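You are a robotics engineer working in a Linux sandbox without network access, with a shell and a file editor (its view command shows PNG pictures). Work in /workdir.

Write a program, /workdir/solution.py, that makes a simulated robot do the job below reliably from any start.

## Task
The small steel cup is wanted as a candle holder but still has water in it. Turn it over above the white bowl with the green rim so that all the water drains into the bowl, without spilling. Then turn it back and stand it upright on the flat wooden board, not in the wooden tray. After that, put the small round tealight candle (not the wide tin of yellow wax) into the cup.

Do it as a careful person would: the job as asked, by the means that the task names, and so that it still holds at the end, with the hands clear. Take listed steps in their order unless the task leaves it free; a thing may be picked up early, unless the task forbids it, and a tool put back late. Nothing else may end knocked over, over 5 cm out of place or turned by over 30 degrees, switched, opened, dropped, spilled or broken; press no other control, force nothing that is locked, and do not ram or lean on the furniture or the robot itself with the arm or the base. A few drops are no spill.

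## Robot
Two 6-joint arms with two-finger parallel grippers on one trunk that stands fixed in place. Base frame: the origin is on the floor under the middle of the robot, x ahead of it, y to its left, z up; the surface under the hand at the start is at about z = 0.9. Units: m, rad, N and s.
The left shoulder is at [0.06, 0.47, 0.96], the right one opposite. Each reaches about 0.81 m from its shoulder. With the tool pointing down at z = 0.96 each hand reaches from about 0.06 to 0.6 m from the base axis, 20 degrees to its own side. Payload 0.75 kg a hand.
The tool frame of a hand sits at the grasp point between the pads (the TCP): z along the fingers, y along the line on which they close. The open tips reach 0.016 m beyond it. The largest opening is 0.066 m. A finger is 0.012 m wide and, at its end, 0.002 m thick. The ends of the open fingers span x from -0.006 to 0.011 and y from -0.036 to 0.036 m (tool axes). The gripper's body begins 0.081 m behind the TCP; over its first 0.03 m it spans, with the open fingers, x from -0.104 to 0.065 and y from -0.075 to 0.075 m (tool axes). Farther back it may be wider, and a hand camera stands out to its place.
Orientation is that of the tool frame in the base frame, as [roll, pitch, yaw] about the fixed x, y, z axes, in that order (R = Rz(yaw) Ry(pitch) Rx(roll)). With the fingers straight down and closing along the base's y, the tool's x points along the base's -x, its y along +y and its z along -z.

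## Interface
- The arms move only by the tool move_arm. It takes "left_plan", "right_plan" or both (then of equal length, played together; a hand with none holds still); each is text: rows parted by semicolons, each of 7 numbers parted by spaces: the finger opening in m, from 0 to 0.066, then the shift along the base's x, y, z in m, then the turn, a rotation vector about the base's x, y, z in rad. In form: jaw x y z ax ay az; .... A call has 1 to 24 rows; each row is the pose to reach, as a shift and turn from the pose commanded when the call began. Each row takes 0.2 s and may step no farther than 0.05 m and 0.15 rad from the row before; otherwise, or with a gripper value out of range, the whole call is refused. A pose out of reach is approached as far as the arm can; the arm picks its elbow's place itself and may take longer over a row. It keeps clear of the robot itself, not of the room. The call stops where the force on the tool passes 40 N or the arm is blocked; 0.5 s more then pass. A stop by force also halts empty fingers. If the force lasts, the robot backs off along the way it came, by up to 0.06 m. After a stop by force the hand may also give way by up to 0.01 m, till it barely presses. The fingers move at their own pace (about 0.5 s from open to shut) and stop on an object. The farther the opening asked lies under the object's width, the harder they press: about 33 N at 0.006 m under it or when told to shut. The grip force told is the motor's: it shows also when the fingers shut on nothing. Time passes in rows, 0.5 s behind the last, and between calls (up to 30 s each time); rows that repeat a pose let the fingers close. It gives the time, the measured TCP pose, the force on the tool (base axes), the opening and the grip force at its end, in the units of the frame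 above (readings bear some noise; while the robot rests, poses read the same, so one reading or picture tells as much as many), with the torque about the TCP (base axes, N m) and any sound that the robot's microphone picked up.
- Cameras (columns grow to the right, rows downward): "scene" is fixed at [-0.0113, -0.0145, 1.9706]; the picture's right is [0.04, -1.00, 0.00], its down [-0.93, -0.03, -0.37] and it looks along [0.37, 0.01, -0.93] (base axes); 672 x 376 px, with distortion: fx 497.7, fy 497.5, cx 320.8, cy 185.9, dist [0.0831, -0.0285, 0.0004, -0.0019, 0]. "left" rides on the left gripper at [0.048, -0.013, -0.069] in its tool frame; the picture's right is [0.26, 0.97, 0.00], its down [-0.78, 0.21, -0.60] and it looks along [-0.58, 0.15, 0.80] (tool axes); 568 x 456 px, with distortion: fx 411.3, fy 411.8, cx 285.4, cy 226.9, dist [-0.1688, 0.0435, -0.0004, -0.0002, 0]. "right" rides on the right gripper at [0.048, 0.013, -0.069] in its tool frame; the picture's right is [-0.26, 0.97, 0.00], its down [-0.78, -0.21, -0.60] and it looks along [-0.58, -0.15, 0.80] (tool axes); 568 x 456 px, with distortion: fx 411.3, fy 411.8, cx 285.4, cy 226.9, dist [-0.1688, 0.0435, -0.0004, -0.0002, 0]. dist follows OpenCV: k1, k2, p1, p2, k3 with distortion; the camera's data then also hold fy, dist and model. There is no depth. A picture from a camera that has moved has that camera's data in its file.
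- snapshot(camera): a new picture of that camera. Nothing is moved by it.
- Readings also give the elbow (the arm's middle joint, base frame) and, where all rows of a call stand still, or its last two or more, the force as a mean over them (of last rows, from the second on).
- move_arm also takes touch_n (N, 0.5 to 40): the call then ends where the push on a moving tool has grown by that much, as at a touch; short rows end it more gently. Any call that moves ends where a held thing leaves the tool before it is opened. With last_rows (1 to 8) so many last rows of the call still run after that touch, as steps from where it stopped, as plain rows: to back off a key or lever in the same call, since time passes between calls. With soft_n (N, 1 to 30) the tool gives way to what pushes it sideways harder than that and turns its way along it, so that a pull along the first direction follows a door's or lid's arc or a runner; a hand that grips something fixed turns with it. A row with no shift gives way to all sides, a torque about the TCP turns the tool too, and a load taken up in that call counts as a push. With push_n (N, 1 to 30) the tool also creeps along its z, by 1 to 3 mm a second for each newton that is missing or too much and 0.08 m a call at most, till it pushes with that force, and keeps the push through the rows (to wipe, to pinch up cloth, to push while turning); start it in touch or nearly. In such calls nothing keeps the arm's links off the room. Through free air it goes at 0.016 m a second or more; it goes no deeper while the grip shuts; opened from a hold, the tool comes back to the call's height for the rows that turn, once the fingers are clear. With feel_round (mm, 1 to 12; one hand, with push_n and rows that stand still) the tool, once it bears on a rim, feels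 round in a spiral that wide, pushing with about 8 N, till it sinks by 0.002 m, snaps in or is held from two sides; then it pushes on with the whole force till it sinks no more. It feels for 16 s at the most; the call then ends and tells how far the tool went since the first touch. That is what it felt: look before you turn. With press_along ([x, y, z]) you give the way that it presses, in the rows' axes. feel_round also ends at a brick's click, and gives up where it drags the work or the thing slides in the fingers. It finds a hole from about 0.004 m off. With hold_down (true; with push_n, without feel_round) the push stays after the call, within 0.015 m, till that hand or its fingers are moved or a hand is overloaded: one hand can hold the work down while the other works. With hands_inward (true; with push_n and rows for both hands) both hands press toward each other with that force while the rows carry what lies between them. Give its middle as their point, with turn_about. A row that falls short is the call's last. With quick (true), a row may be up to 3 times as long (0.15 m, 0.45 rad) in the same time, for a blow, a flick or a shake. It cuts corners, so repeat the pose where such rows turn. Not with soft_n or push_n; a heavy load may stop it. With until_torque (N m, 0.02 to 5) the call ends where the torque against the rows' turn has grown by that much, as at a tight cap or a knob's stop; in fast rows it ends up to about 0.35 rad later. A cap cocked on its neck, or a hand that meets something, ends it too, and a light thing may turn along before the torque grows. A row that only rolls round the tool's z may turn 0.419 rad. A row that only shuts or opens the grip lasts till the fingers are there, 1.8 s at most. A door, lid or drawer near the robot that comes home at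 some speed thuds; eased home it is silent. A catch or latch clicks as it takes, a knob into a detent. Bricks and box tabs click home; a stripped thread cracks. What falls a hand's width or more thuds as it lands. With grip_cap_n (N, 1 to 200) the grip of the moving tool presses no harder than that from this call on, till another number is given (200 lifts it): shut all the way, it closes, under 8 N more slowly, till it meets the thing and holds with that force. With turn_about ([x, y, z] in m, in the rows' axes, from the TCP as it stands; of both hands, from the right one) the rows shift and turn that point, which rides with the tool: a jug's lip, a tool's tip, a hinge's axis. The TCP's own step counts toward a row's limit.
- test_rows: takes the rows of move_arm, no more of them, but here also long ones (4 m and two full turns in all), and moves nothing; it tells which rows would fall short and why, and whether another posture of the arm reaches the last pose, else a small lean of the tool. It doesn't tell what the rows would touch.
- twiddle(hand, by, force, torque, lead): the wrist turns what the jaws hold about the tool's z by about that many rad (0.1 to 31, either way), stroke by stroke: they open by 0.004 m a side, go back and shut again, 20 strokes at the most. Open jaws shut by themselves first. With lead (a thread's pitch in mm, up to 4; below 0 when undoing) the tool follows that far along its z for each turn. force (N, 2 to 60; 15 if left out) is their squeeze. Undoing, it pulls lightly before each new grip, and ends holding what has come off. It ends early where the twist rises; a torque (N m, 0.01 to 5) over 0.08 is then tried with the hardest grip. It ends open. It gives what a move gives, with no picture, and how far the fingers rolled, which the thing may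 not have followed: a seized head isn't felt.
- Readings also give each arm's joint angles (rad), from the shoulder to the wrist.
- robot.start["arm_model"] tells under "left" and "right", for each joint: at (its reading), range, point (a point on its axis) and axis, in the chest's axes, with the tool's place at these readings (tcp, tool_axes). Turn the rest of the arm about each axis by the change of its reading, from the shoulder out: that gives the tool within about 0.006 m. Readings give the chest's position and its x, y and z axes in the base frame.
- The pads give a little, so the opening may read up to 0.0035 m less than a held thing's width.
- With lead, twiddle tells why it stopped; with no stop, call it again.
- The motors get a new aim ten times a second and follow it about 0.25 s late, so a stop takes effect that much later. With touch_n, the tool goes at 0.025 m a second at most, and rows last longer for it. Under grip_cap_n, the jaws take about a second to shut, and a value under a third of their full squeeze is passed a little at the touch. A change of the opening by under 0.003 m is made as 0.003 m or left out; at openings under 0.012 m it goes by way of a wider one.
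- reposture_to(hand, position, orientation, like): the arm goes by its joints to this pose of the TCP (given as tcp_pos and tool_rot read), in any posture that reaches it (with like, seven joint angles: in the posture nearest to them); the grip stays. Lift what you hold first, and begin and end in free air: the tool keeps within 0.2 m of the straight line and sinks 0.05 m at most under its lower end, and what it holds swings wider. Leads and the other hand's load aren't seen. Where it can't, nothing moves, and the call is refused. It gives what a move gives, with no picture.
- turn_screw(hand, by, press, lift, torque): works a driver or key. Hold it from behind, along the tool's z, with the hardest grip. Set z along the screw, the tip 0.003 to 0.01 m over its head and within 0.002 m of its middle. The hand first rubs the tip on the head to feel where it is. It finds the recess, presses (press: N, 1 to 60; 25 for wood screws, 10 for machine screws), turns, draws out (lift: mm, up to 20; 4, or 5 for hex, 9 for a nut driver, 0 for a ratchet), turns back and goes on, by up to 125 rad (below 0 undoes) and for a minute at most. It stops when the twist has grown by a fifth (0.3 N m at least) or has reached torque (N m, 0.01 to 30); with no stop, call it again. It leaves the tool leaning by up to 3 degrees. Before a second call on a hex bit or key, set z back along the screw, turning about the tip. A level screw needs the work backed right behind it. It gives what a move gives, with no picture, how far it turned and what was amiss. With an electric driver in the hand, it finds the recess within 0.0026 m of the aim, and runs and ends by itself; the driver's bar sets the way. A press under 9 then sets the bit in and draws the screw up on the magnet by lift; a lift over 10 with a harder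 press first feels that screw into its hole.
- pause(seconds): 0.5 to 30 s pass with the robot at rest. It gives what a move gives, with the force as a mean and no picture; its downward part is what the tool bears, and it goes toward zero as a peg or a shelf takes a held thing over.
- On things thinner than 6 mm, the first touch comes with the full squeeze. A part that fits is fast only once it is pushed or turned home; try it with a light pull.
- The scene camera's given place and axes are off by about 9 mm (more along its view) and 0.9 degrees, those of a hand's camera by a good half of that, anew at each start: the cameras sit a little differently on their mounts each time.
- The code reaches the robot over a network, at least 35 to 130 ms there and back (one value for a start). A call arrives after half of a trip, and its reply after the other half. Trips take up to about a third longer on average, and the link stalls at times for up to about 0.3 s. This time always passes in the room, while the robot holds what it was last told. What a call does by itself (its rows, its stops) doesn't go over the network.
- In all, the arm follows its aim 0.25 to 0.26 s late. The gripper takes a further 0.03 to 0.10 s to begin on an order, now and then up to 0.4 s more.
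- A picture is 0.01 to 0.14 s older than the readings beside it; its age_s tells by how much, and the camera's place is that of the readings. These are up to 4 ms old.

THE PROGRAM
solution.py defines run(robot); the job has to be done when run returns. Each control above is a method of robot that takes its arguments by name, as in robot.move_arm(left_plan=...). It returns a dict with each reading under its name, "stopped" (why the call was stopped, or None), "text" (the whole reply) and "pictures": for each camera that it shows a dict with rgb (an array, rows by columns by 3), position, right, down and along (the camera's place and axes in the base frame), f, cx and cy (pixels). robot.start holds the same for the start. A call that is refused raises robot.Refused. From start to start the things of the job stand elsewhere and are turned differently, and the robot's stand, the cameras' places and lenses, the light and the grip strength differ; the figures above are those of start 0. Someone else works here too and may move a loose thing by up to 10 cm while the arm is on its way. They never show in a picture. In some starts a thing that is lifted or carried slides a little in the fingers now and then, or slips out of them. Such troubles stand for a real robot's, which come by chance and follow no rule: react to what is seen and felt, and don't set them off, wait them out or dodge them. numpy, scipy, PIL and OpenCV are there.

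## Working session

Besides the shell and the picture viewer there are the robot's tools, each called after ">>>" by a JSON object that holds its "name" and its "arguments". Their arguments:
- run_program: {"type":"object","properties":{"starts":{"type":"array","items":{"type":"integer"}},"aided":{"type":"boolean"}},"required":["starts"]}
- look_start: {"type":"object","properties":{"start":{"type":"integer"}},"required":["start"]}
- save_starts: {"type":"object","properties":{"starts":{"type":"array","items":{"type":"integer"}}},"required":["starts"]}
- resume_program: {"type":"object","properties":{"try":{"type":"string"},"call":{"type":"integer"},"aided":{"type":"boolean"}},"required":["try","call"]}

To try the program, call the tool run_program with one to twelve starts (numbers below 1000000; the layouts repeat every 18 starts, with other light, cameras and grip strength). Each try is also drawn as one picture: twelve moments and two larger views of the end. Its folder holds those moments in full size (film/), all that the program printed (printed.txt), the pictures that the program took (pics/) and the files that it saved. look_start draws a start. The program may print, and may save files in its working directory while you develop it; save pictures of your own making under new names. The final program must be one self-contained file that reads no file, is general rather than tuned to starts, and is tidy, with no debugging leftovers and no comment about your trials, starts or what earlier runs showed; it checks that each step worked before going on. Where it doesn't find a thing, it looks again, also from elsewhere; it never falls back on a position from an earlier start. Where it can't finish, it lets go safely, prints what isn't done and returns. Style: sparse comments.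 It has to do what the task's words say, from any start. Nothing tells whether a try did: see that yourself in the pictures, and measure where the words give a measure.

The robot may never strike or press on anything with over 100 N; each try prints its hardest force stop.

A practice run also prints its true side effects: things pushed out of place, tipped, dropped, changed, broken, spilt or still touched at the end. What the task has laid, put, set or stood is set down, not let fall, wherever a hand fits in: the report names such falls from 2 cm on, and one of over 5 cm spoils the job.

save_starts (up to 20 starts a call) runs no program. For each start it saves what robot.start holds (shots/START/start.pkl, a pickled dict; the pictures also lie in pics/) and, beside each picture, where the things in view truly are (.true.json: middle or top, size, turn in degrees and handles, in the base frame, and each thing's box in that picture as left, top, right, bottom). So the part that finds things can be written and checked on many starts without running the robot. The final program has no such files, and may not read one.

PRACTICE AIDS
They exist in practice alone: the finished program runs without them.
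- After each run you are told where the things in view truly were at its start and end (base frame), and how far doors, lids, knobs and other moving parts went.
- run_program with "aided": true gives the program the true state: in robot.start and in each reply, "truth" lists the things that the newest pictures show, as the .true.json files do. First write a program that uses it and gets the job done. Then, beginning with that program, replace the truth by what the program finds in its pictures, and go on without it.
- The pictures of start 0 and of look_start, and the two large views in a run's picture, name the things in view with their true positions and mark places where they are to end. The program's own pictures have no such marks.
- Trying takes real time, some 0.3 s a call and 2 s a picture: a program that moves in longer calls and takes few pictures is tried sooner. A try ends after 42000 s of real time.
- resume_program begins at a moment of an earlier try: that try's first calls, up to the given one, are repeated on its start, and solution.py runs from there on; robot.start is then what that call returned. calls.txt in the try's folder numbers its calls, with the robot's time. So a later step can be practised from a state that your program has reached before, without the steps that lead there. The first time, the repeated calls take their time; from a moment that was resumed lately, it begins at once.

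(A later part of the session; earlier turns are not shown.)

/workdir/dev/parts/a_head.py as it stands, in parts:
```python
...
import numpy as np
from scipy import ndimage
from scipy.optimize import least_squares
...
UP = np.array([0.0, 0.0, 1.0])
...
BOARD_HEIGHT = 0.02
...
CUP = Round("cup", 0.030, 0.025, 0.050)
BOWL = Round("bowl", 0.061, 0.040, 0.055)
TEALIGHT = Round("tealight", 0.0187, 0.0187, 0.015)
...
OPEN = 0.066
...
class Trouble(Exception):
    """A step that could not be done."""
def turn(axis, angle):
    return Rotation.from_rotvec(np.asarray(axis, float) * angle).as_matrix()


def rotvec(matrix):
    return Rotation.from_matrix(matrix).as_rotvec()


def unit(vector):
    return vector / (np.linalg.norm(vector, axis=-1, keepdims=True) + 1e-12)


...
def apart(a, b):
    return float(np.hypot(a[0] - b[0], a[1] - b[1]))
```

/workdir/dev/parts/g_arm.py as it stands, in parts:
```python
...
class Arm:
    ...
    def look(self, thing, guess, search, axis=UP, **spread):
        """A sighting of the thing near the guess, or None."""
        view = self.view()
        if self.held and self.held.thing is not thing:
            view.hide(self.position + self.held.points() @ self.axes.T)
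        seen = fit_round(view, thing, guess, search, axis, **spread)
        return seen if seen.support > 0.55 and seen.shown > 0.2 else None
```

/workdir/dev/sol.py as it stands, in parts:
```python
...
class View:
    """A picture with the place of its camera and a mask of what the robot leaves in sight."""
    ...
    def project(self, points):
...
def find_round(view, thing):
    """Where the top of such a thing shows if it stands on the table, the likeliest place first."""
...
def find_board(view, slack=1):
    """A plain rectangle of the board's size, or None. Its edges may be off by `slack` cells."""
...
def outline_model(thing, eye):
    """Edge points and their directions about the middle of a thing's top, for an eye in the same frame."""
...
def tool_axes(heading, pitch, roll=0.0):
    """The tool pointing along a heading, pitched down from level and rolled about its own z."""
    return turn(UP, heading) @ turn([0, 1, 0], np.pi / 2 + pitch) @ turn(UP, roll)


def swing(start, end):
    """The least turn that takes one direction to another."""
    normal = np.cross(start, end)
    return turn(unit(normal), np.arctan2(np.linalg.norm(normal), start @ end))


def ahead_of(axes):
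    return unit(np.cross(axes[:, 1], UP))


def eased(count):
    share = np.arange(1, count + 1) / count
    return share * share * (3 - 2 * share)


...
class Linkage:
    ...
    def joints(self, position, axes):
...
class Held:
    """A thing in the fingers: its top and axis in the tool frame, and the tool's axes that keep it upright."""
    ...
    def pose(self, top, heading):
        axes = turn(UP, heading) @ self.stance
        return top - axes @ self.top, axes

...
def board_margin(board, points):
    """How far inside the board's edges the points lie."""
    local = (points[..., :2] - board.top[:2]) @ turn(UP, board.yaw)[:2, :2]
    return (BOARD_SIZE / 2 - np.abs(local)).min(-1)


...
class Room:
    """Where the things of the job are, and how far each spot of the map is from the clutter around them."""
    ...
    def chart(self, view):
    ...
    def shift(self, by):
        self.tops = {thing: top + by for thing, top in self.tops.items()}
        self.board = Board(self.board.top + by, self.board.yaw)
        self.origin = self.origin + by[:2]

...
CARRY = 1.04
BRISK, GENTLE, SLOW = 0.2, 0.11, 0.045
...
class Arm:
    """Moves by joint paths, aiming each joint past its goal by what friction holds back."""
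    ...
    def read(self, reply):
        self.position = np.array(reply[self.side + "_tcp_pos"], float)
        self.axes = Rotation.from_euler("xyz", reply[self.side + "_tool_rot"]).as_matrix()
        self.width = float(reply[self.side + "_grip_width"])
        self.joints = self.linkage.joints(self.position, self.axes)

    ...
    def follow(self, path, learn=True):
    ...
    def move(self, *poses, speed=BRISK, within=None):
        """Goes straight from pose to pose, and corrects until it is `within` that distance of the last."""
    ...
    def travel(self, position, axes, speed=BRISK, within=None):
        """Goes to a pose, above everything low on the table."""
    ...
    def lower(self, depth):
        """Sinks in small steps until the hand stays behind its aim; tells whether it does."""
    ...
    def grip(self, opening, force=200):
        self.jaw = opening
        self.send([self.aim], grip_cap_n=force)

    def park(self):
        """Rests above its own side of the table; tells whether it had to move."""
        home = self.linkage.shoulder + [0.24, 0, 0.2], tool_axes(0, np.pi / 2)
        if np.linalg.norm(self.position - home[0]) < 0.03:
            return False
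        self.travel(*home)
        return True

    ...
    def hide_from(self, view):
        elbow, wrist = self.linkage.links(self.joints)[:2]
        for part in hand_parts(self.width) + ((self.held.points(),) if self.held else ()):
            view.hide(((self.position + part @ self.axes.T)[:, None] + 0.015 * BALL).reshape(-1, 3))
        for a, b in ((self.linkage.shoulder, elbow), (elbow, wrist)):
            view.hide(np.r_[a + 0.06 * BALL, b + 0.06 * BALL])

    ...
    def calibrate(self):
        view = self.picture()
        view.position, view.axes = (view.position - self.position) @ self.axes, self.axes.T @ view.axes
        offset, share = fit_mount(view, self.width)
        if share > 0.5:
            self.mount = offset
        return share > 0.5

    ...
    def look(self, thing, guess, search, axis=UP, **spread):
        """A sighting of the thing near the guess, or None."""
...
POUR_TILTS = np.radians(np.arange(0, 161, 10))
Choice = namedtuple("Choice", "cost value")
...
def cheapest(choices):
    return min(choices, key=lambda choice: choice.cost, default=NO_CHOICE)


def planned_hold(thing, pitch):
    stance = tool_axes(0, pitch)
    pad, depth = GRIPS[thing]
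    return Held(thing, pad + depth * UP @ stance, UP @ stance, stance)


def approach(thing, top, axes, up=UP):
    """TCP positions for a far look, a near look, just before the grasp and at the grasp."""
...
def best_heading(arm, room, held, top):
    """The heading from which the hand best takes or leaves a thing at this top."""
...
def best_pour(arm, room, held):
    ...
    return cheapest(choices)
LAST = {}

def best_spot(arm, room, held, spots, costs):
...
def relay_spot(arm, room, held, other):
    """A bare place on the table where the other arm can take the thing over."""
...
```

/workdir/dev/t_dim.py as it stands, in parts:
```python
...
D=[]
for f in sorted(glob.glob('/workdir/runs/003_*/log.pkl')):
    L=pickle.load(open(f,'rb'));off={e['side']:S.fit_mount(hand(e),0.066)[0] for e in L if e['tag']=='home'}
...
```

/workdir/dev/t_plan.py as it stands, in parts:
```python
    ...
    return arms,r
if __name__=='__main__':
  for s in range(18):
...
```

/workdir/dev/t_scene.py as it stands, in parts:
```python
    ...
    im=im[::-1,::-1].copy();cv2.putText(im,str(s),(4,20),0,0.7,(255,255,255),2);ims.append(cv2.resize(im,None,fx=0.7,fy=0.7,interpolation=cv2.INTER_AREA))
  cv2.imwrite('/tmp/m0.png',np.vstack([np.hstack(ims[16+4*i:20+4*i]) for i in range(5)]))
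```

```bash
cd /workdir/dev; python3 - <<'E'
p=open('parts/h_plan.py').read()
import re
p=re.sub(r"            LAST\[.*\n","",p).replace("LAST = {}\n","\n")
p+='''
def best_insertion(arm, room, held):
    """The heading for bringing the tealight into the cup; a leaning hand gets in less deep."""
    way = best_heading(arm, room, held, room.tops[CUP] + 0.025 * UP)
    return Choice(way.cost + 2 * np.arccos(min(-held.stance[2, 2], 1)), way.value)

'''
open('parts/h_plan.py','w').write(p)
E
cat > parts/i_job.py <<'E'

# ---------------------------------------------------------------- the job

PITCHES = {CUP: np.radians([45, 50, 55, 60, 68]), TEALIGHT: np.radians([90, 80, 72])}
GRIP_FORCE = {CUP: 200, TEALIGHT: 12}
RELAY_COST = 2.5


class Job:
    def __init__(self, robot):
        self.robot = robot
        self.arms = [Arm(robot, "left"), Arm(robot, "right")]
        self.room = Room()
        self.shift = np.zeros(3)  # from where the scene camera shows things to where the hands find them
        self.full = True

    def other(self, arm):
        return self.arms[arm is self.arms[0]]

    def holder(self, thing):
        return next((arm for arm in self.arms if arm.held and arm.held.thing is thing), None)

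    def pace(self, arm):
        return GENTLE if self.full and arm.held else BRISK

    # Looking

    def scene(self):
        view = View(self.robot.snapshot(camera="scene")["pictures"]["scene"])
        view.position = view.position + self.shift
        for arm in self.arms:
            arm.hide_from(view)
        return view

    def views(self):
        """The scene camera's view, the same with the hands out of the way, then views from the free hands."""
        yield self.scene()
        if any([arm.park(self.pace(arm)) for arm in self.arms]):
            yield self.scene()
        for arm in self.arms:
            for heading in () if arm.held else (0.9, 0.45, 1.3, 0.0):
                axes = tool_axes(-np.sign(arm.linkage.shoulder[1]) * heading, np.pi / 2)
                arm.move((arm.linkage.shoulder + 0.3 * ahead_of(axes) + 0.2 * UP, axes))
                yield arm.view()
            arm.park(self.pace(arm))

    def notice(self, view, thing):
        """Notes where the thing, or the board, shows in the view; tells whether it does."""
        room = self.room
        if thing is Board:
            board = find_board(view) or find_board(view, slack=3)
            room.board = board or room.board
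            return board is not None
        for top in find_round(view, thing):
            if any(apart(top, at) < other.radius for other, at in room.tops.items() if other.radius > thing.radius):
                continue
            sight = (view.position - top) / (view.position[2] - top[2])
            raised = top + BOARD_HEIGHT * sight
            room.tops[thing] = raised if room.board and board_margin(room.board, raised) > 0 else top
            return True
        return False

    def survey(self, *wanted):
        missing = list(wanted)
        for view in self.views():
            missing = [thing for thing in missing if not self.notice(view, thing)]
            if not missing:
                return
        raise Trouble("can't find the " + " or the ".join(getattr(thing, "name", "board") for thing in missing))

    def register(self, thing, top):
        """Shifts what the scene camera showed so that this thing lies where a hand has seen it."""
        by = np.r_[(top - self.room.tops[thing])[:2], 0]
        self.shift = self.shift + by
        self.room.shift(by)

    def check_hold(self, arm):
        """Measures how the thing lies in the fingers."""
        held = arm.held
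        if abs(arm.width - 2 * held.thing.radius + 0.003) > 0.006:
            arm.held = None
            raise Trouble(f"the {held.thing.name} is not in the fingers")
        seen = arm.look(held.thing, arm.position + arm.axes @ held.top, 0.012, arm.axes @ held.axis, lean=0.15)
        if seen:
            axis = seen.axis @ arm.axes
            if axis @ held.axis < np.cos(0.06):
                held.stance, held.axis = held.stance @ swing(axis, held.axis), axis
            held.top = (seen.top - arm.position) @ arm.axes

    # Taking and leaving

    def pick(self, arm, thing, stance, heading):
        top, up = self.room.tops[thing], UP
        level = axes = turn(UP, heading) @ stance
        arm.grip(OPEN)
        arm.travel(approach(thing, top, axes)[0], axes)
        search = 0.04
        for stop in (1, 1, 1, 1, None):
            seen = arm.look(thing, top, search, up)
            if seen is None:
                raise Trouble(f"the {thing.name} is not where it was seen")
            settled = search < 0.04 and np.linalg.norm(seen.top - top) < 0.007
            top, up, search = seen.top, unit(up + seen.axis), 0.02
            axes = swing(UP, up) @ level
            if settled:
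                break
            if stop is None:
                raise Trouble(f"the {thing.name} can't be made out")
            arm.move((approach(thing, top, axes, up)[1], axes), speed=GENTLE, within=0.004)
        arm.move((approach(thing, top, axes, up)[2], axes), speed=SLOW, within=0.002)
        seen = arm.look(thing, top, 0.012, up)
        if seen is None or np.linalg.norm(seen.top - top) > 0.012:
            arm.move((approach(thing, top, axes, up)[1], axes), speed=SLOW)
            raise Trouble(f"the {thing.name} is not before the fingers")
        top = seen.top
        before, grasp = approach(thing, top, axes, up)[2:]
        if abs((before - arm.position) @ axes[:, 1]) > 0.0015:
            arm.move((before, axes), speed=SLOW, within=0.0015)
        arm.move((grasp, axes), speed=SLOW, within=0.002)
        arm.grip(0, GRIP_FORCE[thing])
        arm.held = Held(thing, (top - arm.position) @ arm.axes, up @ arm.axes, turn(UP, -heading) @ axes)
        del self.room.tops[thing]
        arm.move((arm.position + 0.025 * UP, axes), speed=SLOW)
        self.check_hold(arm)

    def set_down(self, arm, top, heading):
        held = arm.held
        arm.travel(*held.pose(np.r_[top[:2], CARRY + 0.015], heading), speed=self.pace(arm))
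        self.check_hold(arm)
        arm.move(held.pose(top + 0.012 * UP, heading), speed=GENTLE * 0.7, within=0.004)
        if not arm.lower(0.05):
            raise Trouble(f"nothing bears the {held.thing.name}")
        top, axes = arm.position + arm.axes @ held.top, arm.axes
        arm.grip(OPEN)
        arm.held = None
        _, near, before, _ = approach(held.thing, top, axes)
        arm.move((before + 0.004 * UP, axes), (near + 0.01 * UP, axes), speed=GENTLE * 0.7)
        seen = arm.look(held.thing, top, 0.02)
        if seen is None or seen.axis[2] < np.cos(0.2):
            raise Trouble(f"the {held.thing.name} does not stand upright")
        self.room.tops[held.thing] = seen.top

    def bring(self, thing, use, later=lambda arm, held: 0):
        """Gets the thing into a hand for which the planner `use` finds a way, if need be by way of the table."""
        room = self.room
        holds = [planned_hold(thing, pitch) for pitch in PITCHES[thing]]
        costs = {arm: [use(arm, room, held).cost for held in holds] for arm in self.arms}

        def relay(arm, held):
            spot = relay_spot(arm, room, held, self.other(arm))
            return Choice(RELAY_COST + spot.cost + min(costs[self.other(arm)]), spot.value)

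        for _ in range(3):
            if self.holder(thing) is None:
                choices = []
                for arm in self.arms:
                    for held, cost in zip(holds, costs[arm]):
                        way = best_heading(arm, room, held, room.tops[thing])
                        if way.cost < cheapest(choices).cost:
                            cost = min(cost + later(arm, held), relay(arm, held).cost)
                            choices.append(Choice(way.cost + cost, (arm, thing, held.stance, way.value)))
                if cheapest(choices).cost == np.inf:
                    raise Trouble(f"no hand can get the {thing.name} to its place")
                self.other(cheapest(choices).value[0]).park(BRISK)
                self.pick(*cheapest(choices).value)
            arm = self.holder(thing)
            direct, indirect = use(arm, room, arm.held), relay(arm, arm.held)
            if direct.cost < indirect.cost + 1:
                return arm, direct.value
            if indirect.cost == np.inf:
                break
            self.set_down(arm, *indirect.value)
        raise Trouble(f"no way for the {thing.name} was found")

    # The steps

    def prepare(self):
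        for arm in self.arms:
            arm.park(BRISK)
            arm.calibrate()
        self.survey(Board, BOWL, CUP, TEALIGHT)
        self.room.chart(self.scene())

    def board_spot(self, arm, room, held):
        filler = min(self.arms, key=lambda arm: apart(arm.linkage.shoulder, room.board.top))
        return board_spot(arm, room, held, filler)

    def empty_cup(self):
        room = self.room
        self.survey(BOWL, *([] if self.holder(CUP) else [CUP]))
        arm, poses = self.bring(CUP, best_pour, lambda arm, held: min(self.board_spot(arm, room, held).cost, RELAY_COST))
        position, axes = poses[0]
        arm.travel(np.r_[position[:2], CARRY], axes, speed=GENTLE)
        self.check_hold(arm)
        seen = arm.look(BOWL, room.tops[BOWL], 0.04, lean=0.04, height=0.008)
        if seen is None:
            raise Trouble("the bowl is not where it was seen")
        self.register(BOWL, seen.top)
        poses = best_pour(arm, room, arm.held).value
        if poses is None:
            raise Trouble("the bowl is out of reach")
        arm.move(poses[0], speed=GENTLE, within=0.004)
        path = CubicSpline(POUR_TILTS, [arm.linkage.joints(*pose) for pose in poses])
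        for start, end, rows in ((0, 55, 18), (55, 105, 22), (105, 160, 14)):
            arm.follow(path(np.radians(start + (end - start) * eased(rows))))
        self.robot.pause(seconds=2)
        arm.follow(path(np.radians(160 - 160 * eased(24))))
        self.check_hold(arm)
        self.full = False

    def stand_cup(self):
        room = self.room
        self.survey(Board, *([] if self.holder(CUP) else [CUP]))
        arm, spot = self.bring(CUP, self.board_spot)
        self.set_down(arm, *spot)
        arm.park(BRISK)
        self.survey(Board, CUP)
        if board_margin(room.board, room.tops[CUP]) < CUP.radius:
            raise Trouble("the cup is not well on the board")

    def insert_tealight(self):
        room = self.room
        self.survey(CUP, *([] if self.holder(TEALIGHT) else [TEALIGHT]))
        arm, heading = self.bring(TEALIGHT, best_insertion)
        held, rim = arm.held, room.tops[CUP]
        position, axes = held.pose(rim + 0.055 * UP, heading)
        arm.travel(position - 0.055 * ahead_of(axes), axes)
        self.check_hold(arm)
        seen = arm.look(CUP, rim, 0.035)
        if seen is None:
            raise Trouble("the cup is not where it was seen")
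        for height in (0.04, 0.025):
            rim = seen.top
            arm.move(held.pose(rim + height * UP, heading), speed=GENTLE, within=0.002)
            seen = arm.look(CUP, rim, 0.012, height=0.004)
            if seen is None or apart(seen.top, rim) > 0.012:
                raise Trouble("the cup is not under the tealight")
        rim = seen.top
        arm.move(held.pose(rim + 0.018 * UP, heading), speed=SLOW, within=0.0015)
        arm.move(held.pose(rim - 0.006 * UP, heading), speed=SLOW, within=0.002)
        arm.grip(2 * TEALIGHT.radius + 0.004, GRIP_FORCE[TEALIGHT])
        arm.held = None
        arm.grip(TEALIGHT.radius)
        arm.move((arm.position + 0.05 * UP, axes), speed=SLOW)
        arm.grip(OPEN)
        arm.move((approach(CUP, rim, axes)[1] - 0.015 * axes[:, 0], axes), speed=GENTLE)
        arm.look(CUP, rim, 0.02)
        arm.look(TEALIGHT, rim - 0.032 * UP, 0.015)
        arm.park(BRISK)
        self.scene()

    def recover(self):
        for arm in self.arms:
            if arm.held and abs(arm.width - 2 * arm.held.thing.radius + 0.003) > 0.006:
                arm.held = None
            arm.park(self.pace(arm))
            if arm.held is None:
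                arm.grip(OPEN)


def run(robot):
    job = Job(robot)
    for step in (job.prepare, job.empty_cup, job.stand_cup, job.insert_tealight):
        for _ in range(3):
            try:
                step()
                break
            except Trouble as trouble:
                print(trouble)
                job.recover()
        else:
            print("not done", step.__name__)
            return
E
sed -i 's/^from scipy import ndimage$/from scipy import ndimage\nfrom scipy.interpolate import CubicSpline/' parts/a_head.py
sed -i 's/    def park(self):/    def park(self, speed):/; s/        self.travel(\*home)/        self.travel(*home, speed=speed)/' parts/g_arm.py
cat > devlog.py <<'E'


# ======== development logging
import pickle as _pk, time as _tm
_L = {"n": 0, "fits": [], "f": open("log.txt", "w"), "clock": 0, "truth": None, "scenes": []}
np.set_printoptions(precision=1, suppress=True, linewidth=200)
def _log(*a):
    print(f"[{_L['n']} {_L['clock']:.0f}s]", *a, file=_L["f"], flush=True)
class _Proxy:
    def __init__(s, r): s.r = r; s.start = r.start; s.Refused = r.Refused
    def __getattr__(s, k):
        def call(**kw):
            o = getattr(s.r, k)(**kw); _L["n"] += 1; _L["clock"] = o.get("clock", _L["clock"])
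            if o.get("truth"): _L["truth"] = o["truth"]
            if o.get("stopped"): _log("STOPPED", o["stopped"], o["text"][:300])
            for w in ("thud", "sound", "heard", "click", "splash"):
                if w in o.get("text", "").lower(): _log("TEXT", o["text"][-200:]); break
            if k == "snapshot" and kw["camera"] == "scene": _L["scenes"].append((_L["n"], o["pictures"]["scene"], o.get("truth")))
            return o
        return call
def _truth(name):
    for t in _L["truth"] or []:
        if name in t["name"] and "centre" in t: return f"true {t['centre']} tilt {t.get('tilt')}"
    return ""
_fit = fit_round
def fit_round(view, thing, guess, search, axis=UP, **kw):
    s = _fit(view, thing, guess, search, axis, **kw)
    _log("fit", thing.name, (s.top * 1000).round(), "off", (s.top - guess) * 1000, "axis", np.degrees(s.axis[:2]), f"sup {s.support:.2f} shown {s.shown:.2f}", _truth(thing.name))
    _L["fits"].append(dict(n=_L["n"], view=dict(vars(view)), thing=thing.name, guess=guess, search=search, axis=axis, kw=kw, seen=tuple(s)))
    return s
def _wrap(cls, name, show):
    old = getattr(cls, name)
    def new(self, *a, **k):
        try:
            r = old(self, *a, **k)
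        except Trouble as t:
            _log(name, "TROUBLE", t); raise
        m = show(self, r, *a, **k)
        if m: _log(name, m)
        return r
    setattr(cls, name, new)
def _mv(s, r, *p, **k):
    e = (s.position - p[-1][0]) * 1000
    return f"{s.side[0]} to {(p[-1][0] * 1000).round()} err {e} rot {np.degrees(np.linalg.norm(rotvec(s.axes @ p[-1][1].T))):.1f} w {s.width * 1000:.1f}" + (f" within {k['within']}" if k.get("within") else "")
_wrap(Arm, "move", _mv)
_wrap(Arm, "lower", lambda s, r, *a: f"{r} z {s.position[2] * 1000:.1f} bottom {(s.position + s.axes @ s.held.top)[2] * 1000 - s.held.thing.height * 1000:.1f}")
_wrap(Arm, "grip", lambda s, r, *a: f"{a} w {s.width * 1000:.1f} at {s.position * 1000}")
_wrap(Arm, "calibrate", lambda s, r: f"{r} {s.mount * 1000}")
_wrap(Job, "check_hold", lambda s, r, arm: f"top {arm.held.top * 1000} axis {np.degrees(arm.held.axis)} w {arm.width * 1000:.1f}")
_wrap(Job, "notice", lambda s, r, v, t: f"{getattr(t, 'name', 'board')} {r} {((s.room.board.top if t is Board else s.room.tops[t]) * 1000).round() if r else ''} {_truth(getattr(t, 'name', 'board'))}")
_wrap(Job, "register", lambda s, r, *a: f"{s.shift * 1000}")
_pick = Job.pick
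def _p(s, arm, thing, stance, heading):
    _log("PICK", arm.side, thing.name, f"pitch {np.degrees(np.arcsin(-stance[2, 2])):.0f} slew {np.degrees(heading - arm.linkage.heading(s.room.tops[thing])):.0f}")
    return _pick(s, arm, thing, stance, heading)
Job.pick = _p
_run = run
def run(robot):
    try:
        _run(_Proxy(robot))
    finally:
        _log("END")
        _pk.dump(dict(fits=_L["fits"], scenes=_L["scenes"]), open("log.pkl", "wb"))
E
cat > build.sh <<'E'
#!/bin/sh
# build.sh        -> dev/sol.py ; build.sh dev -> solution.py with logging ; build.sh final -> clean solution.py
cd /workdir/dev; cat parts/*.py > sol.py
[ "$1" = dev ] && cat sol.py devlog.py > ../solution.py
[ "$1" = final ] && cp sol.py ../solution.py
python3 -c "import sol"
E
./build.sh dev
```

```text
(no output)
```

>>> {"name": "run_program", "arguments": {"starts": [3], "aided": true}}

```text
start 3: the program ran to its end; ended at 114 s after 77 calls; force stops 0; side effects: dredger tipped; spilled 40 ml or g; dredger was dropped, not set down; something was spilt; picture: runs/006_start3/film.png
truly, at the start (base frame, m): steel cup middle [0.467, 0.26, 0.925], turned -101.0 degrees; soup bowl middle [0.458, 0.113, 0.928], turned 156.0 degrees; dry cheese board middle [0.417, -0.165, 0.91], turned -71.0 degrees; tealight middle [0.285, 0.027, 0.91], turned 68.0 degrees; market tray middle [0.37, -0.5, 0.93], turned 90.0 degrees; felt waxing pad middle [0.33, 0.37, 0.925], turned 97.0 degrees; open board wax tin middle [0.56, -0.73, 0.912], turned -90.0 degrees; cider bottle middle [0.66, -0.29, 0.988], turned 92.0 degrees
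truly, at the end (base frame, m): soup bowl middle [0.458, 0.113, 0.928], turned 156.0 degrees; dry cheese board middle [0.417, -0.165, 0.91], turned -71.0 degrees; tealight middle [0.285, 0.027, 0.91], turned 68.0 degrees; market tray middle [0.37, -0.5, 0.93], turned 90.0 degrees; felt waxing pad middle [0.33, 0.37, 0.925], turned 97.0 degrees; comfrey packet middle [0.48, 0.52, 0.909], turned 86.0 degrees; soap press lever middle [0.701, 0.4, 1.113], turned to -0.0 degrees (shut 0.0, open 53.0); open board wax tin middle [0.56, -0.73, 0.912], turned -90.0 degrees
truly, parts that move: soap press lever turns from 0 (shut) to 53 (open) degrees: -0 at the start, -0 to -0 on the way, -0 at the end; bottle capper lever turns from 0 (shut) to 53 (open) degrees: -0 at the start, -0 to -0 on the way, -0 at the end
the cup is not in the fingers
can't find the cup
the cup can't be made out
not done empty_cup
```

```bash
cd /workdir/runs/006_start3; cat log.txt | cut -c1-220 | head -50; ls pics | head -30
cat > /workdir/dev/fits.py <<'E'
import sys,pickle,cv2,numpy as np,sol as S
def view(d):
    v=S.View.__new__(S.View);v.__dict__.update(d);return v
TH={t.name:t for t in(S.CUP,S.BOWL,S.TEALIGHT)}
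def draw(e,seen=None,sc=0.6,tag=''):
    v=view(e['view']);im=v.rgb[:,:,::-1].copy();top,ax,sup,sh=(seen or e['seen'])[:4]
    cs,_=cv2.findContours(v.free,cv2.RETR_LIST,cv2.CHAIN_APPROX_SIMPLE);cv2.drawContours(im,cs,-1,(255,0,255),1)
    F=S.swing(S.UP,ax);P,_=S.outline_model(TH[e['thing']],(v.position-top)@F)
    for u in v.project(top+P@F.T):cv2.circle(im,(int(round(u[0])),int(round(u[1]))),2,(0,255,0),-1)
    im=cv2.resize(im,(int(568*sc),int(456*sc)),interpolation=cv2.INTER_AREA);cv2.putText(im,f"{tag}{e['n']} {e['thing']} {sup:.2f} {sh:.2f}",(4,im.shape[0]-6),0,0.5,(0,255,255),1);return im
def grid(ims,cols,out='/tmp/m0.png'):
    ims=ims+[ims[0]*0]*(-len(ims)%cols);cv2.imwrite(out,np.vstack([np.hstack(ims[i:i+cols]) for i in range(0,len(ims),cols)]))
if __name__=='__main__':
    F=pickle.load(open(sys.argv[1]+'/log.pkl','rb'))['fits'];a,b=(int(x) for x in sys.argv[2:4]) if len(sys.argv)>2 else (0,999)
    grid([draw(e) for e in F if a<=e['n']<=b],5)
E
cd /workdir/dev; python3 fits.py ../runs/006_start3
```

```text
[1 3s] move l to [ 300.  470. 1160.] err [-1.3  1.7  5.7] rot 0.9 w 66.1
[2 3s] calibrate True [ 3.7 -4.4 -1.5]
[3 3s] calibrate True [-4.6  2.1  2.8]
[4 3s] notice board True [ 408. -183.  920.] true [0.417, -0.165, 0.91] tilt 0
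[4 3s] notice bowl True [448.  94. 955.] true [0.458, 0.113, 0.928] tilt 0
[4 3s] notice cup True [456. 240. 950.] true [0.467, 0.26, 0.925] tilt 0
[4 3s] notice tealight True [276.  12. 915.] true [0.285, 0.027, 0.91] tilt 0
[6 3s] notice bowl True [448.  94. 955.] true [0.458, 0.113, 0.928] tilt 0
[6 3s] notice cup True [456. 240. 950.] true [0.467, 0.26, 0.925] tilt 0
[6 3s] PICK left cup pitch 45 slew -60
[7 11s] grip (0.066,) w 66.1 at [ 298.3  472.3 1165.4]
[9 17s] move l to [456. 307. 996.] err [-2.8 -0.5 -2.3] rot 1.2 w 66.1
[10 17s] fit cup [454. 262. 932.] off [ -2.3  22.4 -18.3] axis [-0.6 -2.2] sup 0.89 shown 0.85 true [0.467, 0.26, 0.925] tilt 0
[11 18s] move l to [454. 299. 952.] err [-3.7 -0.7  1.2] rot 0.5 w 66.1 within 0.004
[12 18s] fit cup [451. 256. 934.] off [-2.5 -6.5  2.3] axis [-1.9 -4.3] sup 0.87 shown 1.00 true [0.467, 0.26, 0.925] tilt 0
[13 20s] move l to [451. 292. 956.] err [-2.   0.4 -1.9] rot 0.6 w 66.1 within 0.004
[14 20s] fit cup [452. 256. 935.] off [1.2 0.5 0.5] axis [-2.2 -2.6] sup 0.87 shown 1.00 true [0.467, 0.26, 0.925] tilt 0
[15 22s] move l to [453. 281. 918.] err [-0.5  1.2  0.2] rot 0.4 w 66.1 within 0.002
[16 22s] fit cup [451. 256. 939.] off [-1.3 -0.8  4. ] axis [-1.3  1.2] sup 0.88 shown 1.00 true [0.467, 0.26, 0.925] tilt 0
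[18 25s] move l to [452. 256. 922.] err [ 0.3 -0.7 -1.6] rot 0.3 w 66.1 within 0.002
[19 26s] grip (0, 200) w 50.4 at [451.7 255.  920.8]
[20 28s] move l to [452. 255. 946.] err [-1.7  0.  -1.3] rot 0.9 w 50.4
[20 28s] check_hold TROUBLE the cup is not in the fingers
[22 35s] move l to [ 300.  470. 1160.] err [-0.3 -1.5  3.9] rot 2.1 w 50.4
[23 36s] TEXT 018, -0.47, 1.263]
left joints allow a turn about the tool's z of: [2.967, -2.967]
chest position: [-0.0002, 0.0001, 0.9601]
chest axes: [[1.0, 0.0, 0.0], [0.0, 1.0, 0.0], [0.0, 0.0, 1.0]]
heard: thud
[23 36s] grip (0.066,) w 66.1 at [ 299.6  468.7 1165.6]
[24 36s] TEXT 18, -0.47, 1.263]
right joints allow a turn about the tool's z of: [2.967, -2.967]
chest position: [-0.0002, 0.0001, 0.9601]
chest axes: [[1.0, 0.0, 0.0], [0.0, 1.0, 0.0], [0.0, 0.0, 1.0]]
heard: thud
[24 36s] grip (0.066,) w 66.1 at [ 300.5 -469.9 1158.5]
[25 36s] notice bowl True [448.  94. 955.] true [0.458, 0.113, 0.928] tilt 0
[25 36s] notice cup False  true [0.299, 0.783, 0.167] tilt 113
[26 40s] TEXT 018, -0.47, 1.263]
left joints allow a turn about the tool's z of: [2.967, -2.967]
chest position: [-0.0002, 0.0001, 0.9601]
chest axes: [[1.0, 0.0, 0.0], [0.0, 1.0, 0.0], [0.0, 0.0, 1.0]]
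heard: thud
[26 40s] move l to [ 246.  235. 1160.] err [-1.4  1.   2.9] rot 0.7 w 66.1
[27 40s] notice cup False  
[28 42s] move l to [ 330.  340. 1160.] err [-6.  -6.1  0.4] rot 1.8 w 66.1
[29 42s] notice cup False  
[30 45s] move l to [ 140.  181. 1160.] err [ 2.6 -4.5 -1.6] rot 1.4 w 66.1
[31 45s] notice cup False  
[32 49s] move l to [ 360.  470. 1160.] err [2.2 1.5 2.3] rot 0.8 w 66.1
000_left.json
000_left.png
000_right.json
000_right.png
000_scene.json
000_scene.png
002_left.json
002_left.png
003_right.json
003_right.png
004_scene.json
004_scene.png
005_scene.json
005_scene.png
006_scene.json
006_scene.png
011_left.json
011_left.png
013_left.json
013_left.png
015_left.json
015_left.png
018_left.json
018_left.png
029_scene.json
029_scene.png
031_left.json
031_left.png
034_left.json
034_left.png
```

View /tmp/m0.png

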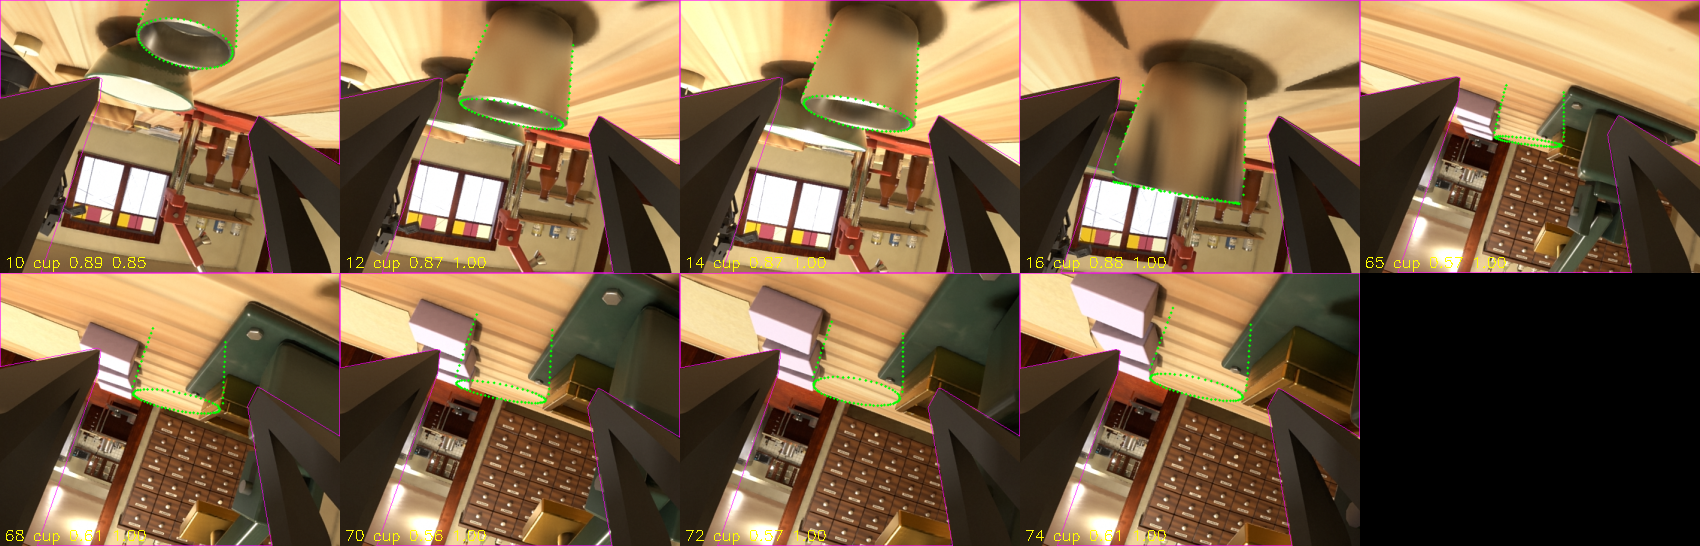

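View /workdir/runs/006_start3/film.png

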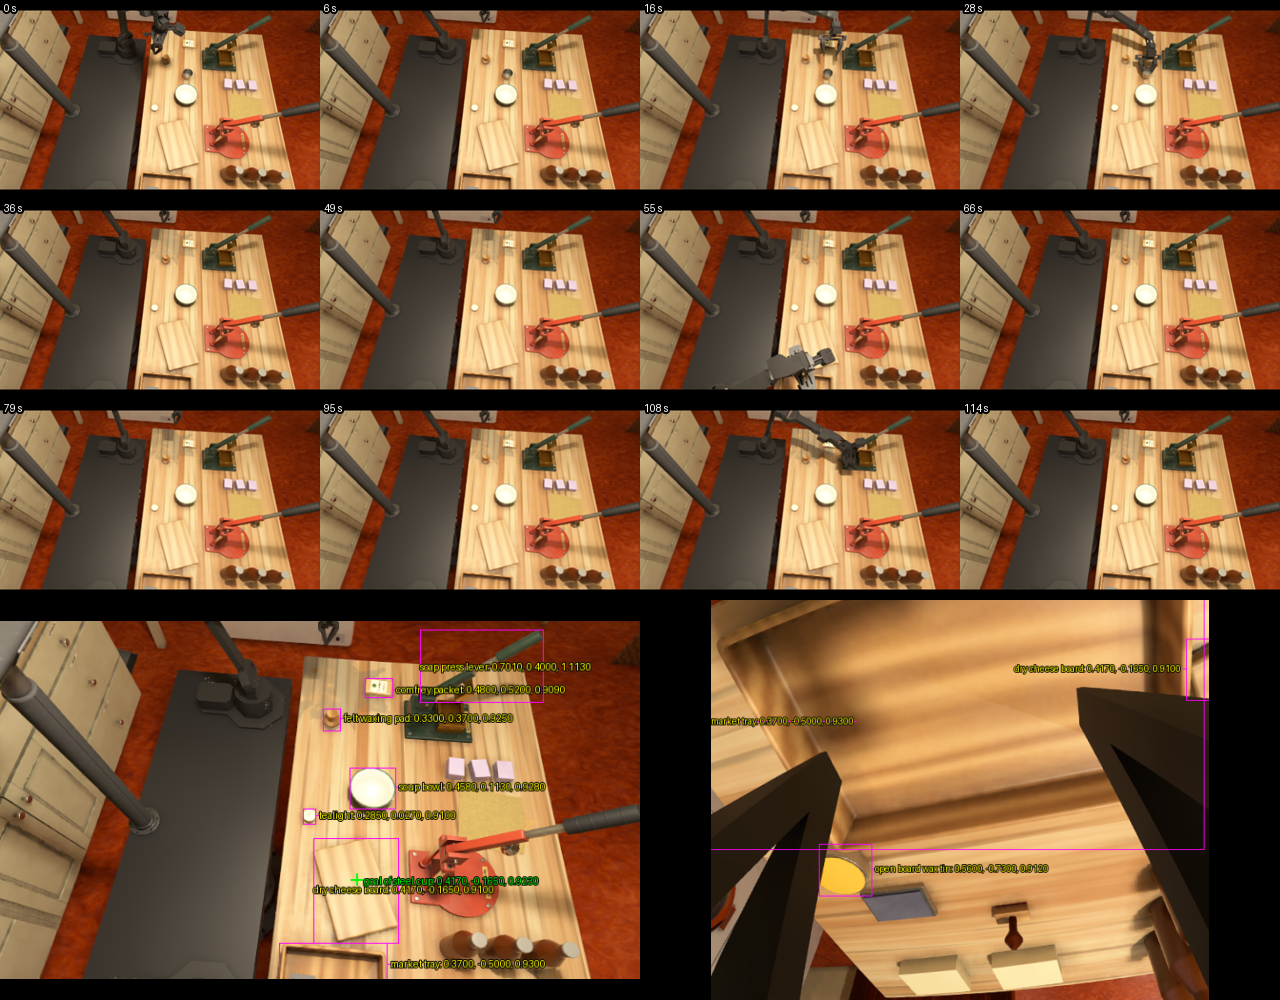

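```bash
cd /workdir/dev; python3 - <<'E'
j=open('parts/i_job.py').read()
j=j.replace("if abs(arm.width - 2 * held.thing.radius + 0.003) > 0.006:","if arm.empty():").replace("if arm.held and abs(arm.width - 2 * arm.held.thing.radius + 0.003) > 0.006:","if arm.empty():")
j=j.replace("""        position, axes = poses[0]
        arm.travel(""","""        position, axes = poses[0]
        for d in ([-0.06,0,0.04],[0,0.05,0.02],[0,-0.05,0.02],[-0.04,0.07,0.02],[0.03,0,0.04],[0.0,0,0.01]): #DEV
            arm.travel(np.r_[room.tops[BOWL][:2], 1.02] + np.c_[ahead_of(axes), np.cross(UP, ahead_of(axes)), UP] @ d - 0.03 * ahead_of(axes), axes, speed=GENTLE) #DEV
            arm.look(BOWL, room.tops[BOWL], 0.04, lean=0.04, height=0.008) #DEV
        arm.travel(""")
j=j.replace("""        if seen is None:
            raise Trouble("the bowl is not where it was seen")
        self.register(BOWL, seen.top)
""","""        if seen is None and 0: #DEV
            raise Trouble("the bowl is not where it was seen")
        self.register(BOWL, room.tops[BOWL] + [0.004, 0.017, 0]) #DEV
""")
open('parts/i_job.py','w').write(j)
g=open('parts/g_arm.py').read()
g=g.replace("    def park(self","""    def empty(self):
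        return self.jaw > 0 or self.width < 0.008

    def park(self""").replace("seen.support > 0.55","seen.support > 0.7")
open('parts/g_arm.py','w').write(g)
d=open('devlog.py').read()
d=d.replace("""            for w in ("thud", "sound", "heard", "click", "splash"):
                if w in o.get("text", "").lower(): _log("TEXT", o["text"][-200:]); break
""","""            if "heard" in o.get("text", "") and k != "snapshot": _log("HEARD", o["text"][o["text"].index("heard"):][:80])
""")
open('devlog.py','w').write(d)
E
./build.sh dev
```

```text
(no output)
```

>>> {"name": "run_program", "arguments": {"starts": [3], "aided": true}}

```text
start 3: the program ran to its end; ended at 147 s after 88 calls; force stops 0; side effects: dredger tipped; spilled 40 ml or g; something was spilt; picture: runs/007_start3/film.png
truly, at the start (base frame, m): steel cup middle [0.467, 0.26, 0.925], turned -101.0 degrees; soup bowl middle [0.458, 0.113, 0.928], turned 156.0 degrees; dry cheese board middle [0.417, -0.165, 0.91], turned -71.0 degrees; tealight middle [0.285, 0.027, 0.91], turned 68.0 degrees; market tray middle [0.37, -0.5, 0.93], turned 90.0 degrees; felt waxing pad middle [0.33, 0.37, 0.925], turned 97.0 degrees; open board wax tin middle [0.56, -0.73, 0.912], turned -90.0 degrees; cider bottle middle [0.66, -0.29, 0.988], turned 92.0 degrees
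truly, at the end (base frame, m): steel cup middle [0.34, 0.01, 0.926], turned -125.0 degrees; soup bowl middle [0.494, 0.054, 0.928], turned 154.0 degrees; dry cheese board middle [0.417, -0.165, 0.91], turned -71.0 degrees; tealight middle [0.282, 0.029, 0.91], turned 67.0 degrees; market tray middle [0.37, -0.5, 0.93], turned 90.0 degrees; felt waxing pad middle [0.33, 0.37, 0.925], turned 97.0 degrees; comfrey packet middle [0.48, 0.52, 0.909], turned 86.0 degrees; soap press lever middle [0.701, 0.4, 1.113], turned to -0.0 degrees (shut 0.0, open 53.0); open board wax tin middle [0.56, -0.73, 0.912], turned -90.0 degrees
truly, parts that move: soap press lever turns from 0 (shut) to 53 (open) degrees: -0 at the start, -0 to -0 on the way, -0 at the end; bottle capper lever turns from 0 (shut) to 53 (open) degrees: -0 at the start, -0 to -0 on the way, -0 at the end
the cup does not stand upright
the cup is not where it was seen
the cup is not where it was seen
not done stand_cup
```

```bash
cd /workdir/runs/007_start3; cat log.txt | cut -c1-170 | tail -n +20| head -64; cd /workdir/dev; python3 fits.py ../runs/007_start3 19 999
```

```text
[22 28s] move l to [451. 279. 922.] err [-0.2 -0.1  1.2] rot 0.2 w 66.1 within 0.0015
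[24 30s] move l to [450. 255. 922.] err [ 0.6 -1.1  0. ] rot 0.3 w 66.1 within 0.002
[25 32s] grip (0, 200) w 50.8 at [452.3 254.4 922.2]
[26 33s] move l to [452. 254. 947.] err [-2.  -0.3 -0.7] rot 0.7 w 50.8
[27 33s] fit cup [454. 237. 965.] off [  5.7 -17.4   2.4] axis [-2.7  0.8] sup 0.79 shown 0.88 true [0.461, 0.259, 0.951] tilt 1
[27 33s] check_hold top [-24.9   4.   -2.4] axis [-38.3  -1.5 -42.6] w 50.8
[28 39s] move l to [ 383.  157. 1060.] err [-1.4  1.   0.7] rot 1.3 w 50.8
[29 39s] fit bowl [461.  98. 971.] off [13.2  3.8 15.7] axis [1.6 3.3] sup 0.69 shown 0.64 true [0.494, 0.054, 0.928] tilt 0
[30 41s] move l to [ 461.  151. 1040.] err [-1.2 -2.6 -1.6] rot 1.2 w 50.8
[31 41s] fit bowl [482.  81. 955.] off [ 34.1 -12.6  -0. ] axis [-1.3 -0.6] sup 0.62 shown 0.45 true [0.494, 0.054, 0.928] tilt 0
[32 44s] move l to [ 392.   79. 1040.] err [-4.6 -1.9  0.1] rot 0.7 w 50.8
[33 44s] fit bowl [468.  51. 977.] off [ 20.  -43.4  22.2] axis [-1.  -1.4] sup 0.69 shown 0.59 true [0.494, 0.054, 0.928] tilt 0
[34 47s] move l to [ 446.  193. 1040.] err [-5.9  2.6 -3. ] rot 1.2 w 50.8
[35 47s] fit bowl [480.  70. 946.] off [ 32.4 -23.9  -8.7] axis [-2.6 -4.9] sup 0.78 shown 0.66 true [0.494, 0.054, 0.928] tilt 0
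[36 49s] move l to [ 448.   94. 1060.] err [ 3.  -2.4  2.7] rot 0.4 w 50.8
[37 49s] fit bowl [469. 118. 956.] off [20.5 24.1  1.2] axis [ 0.1 -0.1] sup 0.36 shown 0.30 true [0.494, 0.054, 0.928] tilt 0
[38 51s] move l to [ 426.  115. 1030.] err [ 1.6 -4.4  2.2] rot 1.2 w 50.8
[39 51s] fit bowl [425. 137. 953.] off [-22.5  42.6  -2.3] axis [-0.1  0.1] sup 0.21 shown 0.32 true [0.494, 0.054, 0.928] tilt 0
[40 53s] move l to [ 441.  143. 1040.] err [-0.7 -1.3  0.7] rot 0.5 w 50.4
[41 53s] fit cup [ 471.  120. 1059.] off [ 15.7 -11.5   0.8] axis [ 0.2 -1.5] sup 0.80 shown 0.96 true [0.441, 0.147, 1.036] tilt 10
[41 53s] check_hold top [-40.3   6.8   9.1] axis [-38.3  -1.5 -42.6] w 50.4
[42 53s] fit bowl [478.  83. 957.] off [ 29.7 -11.1   2.1] axis [-0.5  1.8] sup 0.54 shown 0.59 true [0.494, 0.054, 0.928] tilt 0
[42 53s] register [ 4. 17.  0.]
[43 56s] move l to [ 414.  163. 1014.] err [-0.3 -0.3  3.2] rot 0.7 w 50.4 within 0.004
[50 80s] fit cup [ 471.  138. 1032.] off [ 20.2 -16.7   1.2] axis [ 0.1 -2.2] sup 0.77 shown 1.00 true [0.415, 0.173, 1.005] tilt 10
[50 80s] check_hold top [-61.1   1.7  24.3] axis [-38.3  -1.5 -42.6] w 49.7
[51 80s] notice board True [ 411. -167.  920.] true [0.417, -0.165, 0.91] tilt 0
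[52 86s] move l to [ 369.  -87. 1035.] err [ -3.5   2.8 -12.9] rot 2.3 w 49.7
[53 86s] fit cup [ 407. -160. 1035.] off [  9.3 -20.5  -4.3] axis [ 0.3 -4.8] sup 0.78 shown 1.00 true [0.368, -0.08, 1.018] tilt 10
[53 86s] check_hold top [-76.5  -0.2  41.2] axis [-38.3  -1.5 -42.6] w 49.7
[55 90s] move l to [360. -67. 966.] err [ 1.7  1.3 -0.1] rot 0.2 w 49.7 within 0.004
[59 94s] lower True z 951.9 bottom 920.1
[60 94s] grip (0.066,) w 65.8 at [361.5 -65.2 945.5]
[61 98s] move l to [ 386. -110. 1003.] err [ 2.4  0.3 -4.3] rot 0.4 w 65.8
[62 98s] fit cup [ 431. -175.  980.] off [ 27.9 -33.7  10. ] axis [ 2.1 -1. ] sup 0.58 shown 1.00 true [0.34, 0.01, 0.926] tilt 83
[64 105s] move l to [ 300.  470. 1160.] err [ 1.5  3.4 10.2] rot 1.3 w 65.8
[65 106s] grip (0.066,) w 65.8 at [ 301.6  473.5 1170.4]
[66 106s] grip (0.066,) w 66.1 at [ 300.5 -469.9 1158.4]
[67 106s] notice board True [ 411. -167.  920.] true [0.417, -0.165, 0.91] tilt 0
[67 106s] notice cup True [332.  -6. 950.] true [0.34, 0.01, 0.926] tilt 83
[67 106s] PICK right cup pitch 68 slew 60
[68 110s] grip (0.066,) w 66.1 at [ 300.5 -469.9 1158.4]
[71 117s] move r to [ 354.  -44. 1019.] err [-0.8 -0.6  0.8] rot 0.3 w 66.1
[72 117s] fit cup [330.  30. 952.] off [-1.9 36.   1.9] axis [-1.7  0.1] sup 0.58 shown 1.00 true [0.34, 0.01, 0.926] tilt 83
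[73 118s] grip (0.066,) w 65.8 at [ 302.1  474.1 1171.3]
[76 126s] move r to [ 300. -470. 1160.] err [ 1.4 -1.9  8.9] rot 1.6 w 66.1
[77 126s] grip (0.066,) w 66.1 at [ 301.5 -472.9 1169.4]
[78 126s] notice board True [ 411. -167.  920.] true [0.417, -0.165, 0.91] tilt 0
[78 126s] notice cup True [332.  -6. 950.] true [0.34, 0.01, 0.926] tilt 83
[78 126s] PICK right cup pitch 68 slew 60
[79 130s] grip (0.066,) w 66.1 at [ 301.7 -473.  1169.8]
[82 137s] move r to [ 354.  -44. 1019.] err [-0.1  1.4 -1.5] rot 0.2 w 66.1
[83 137s] fit cup [329.  32. 951.] off [-2.7 37.8  0.8] axis [-1.2 -0.2] sup 0.58 shown 1.00 true [0.34, 0.01, 0.926] tilt 83
[84 138s] grip (0.066,) w 65.8 at [ 302.3  474.2 1171. ]
[87 146s] move r to [ 300. -470. 1160.] err [-0.4 -0.3  5.6] rot 0.9 w 66.1
[88 146s] grip (0.066,) w 66.1 at [ 299.6 -470.4 1165.8]
[88 146s] END
```

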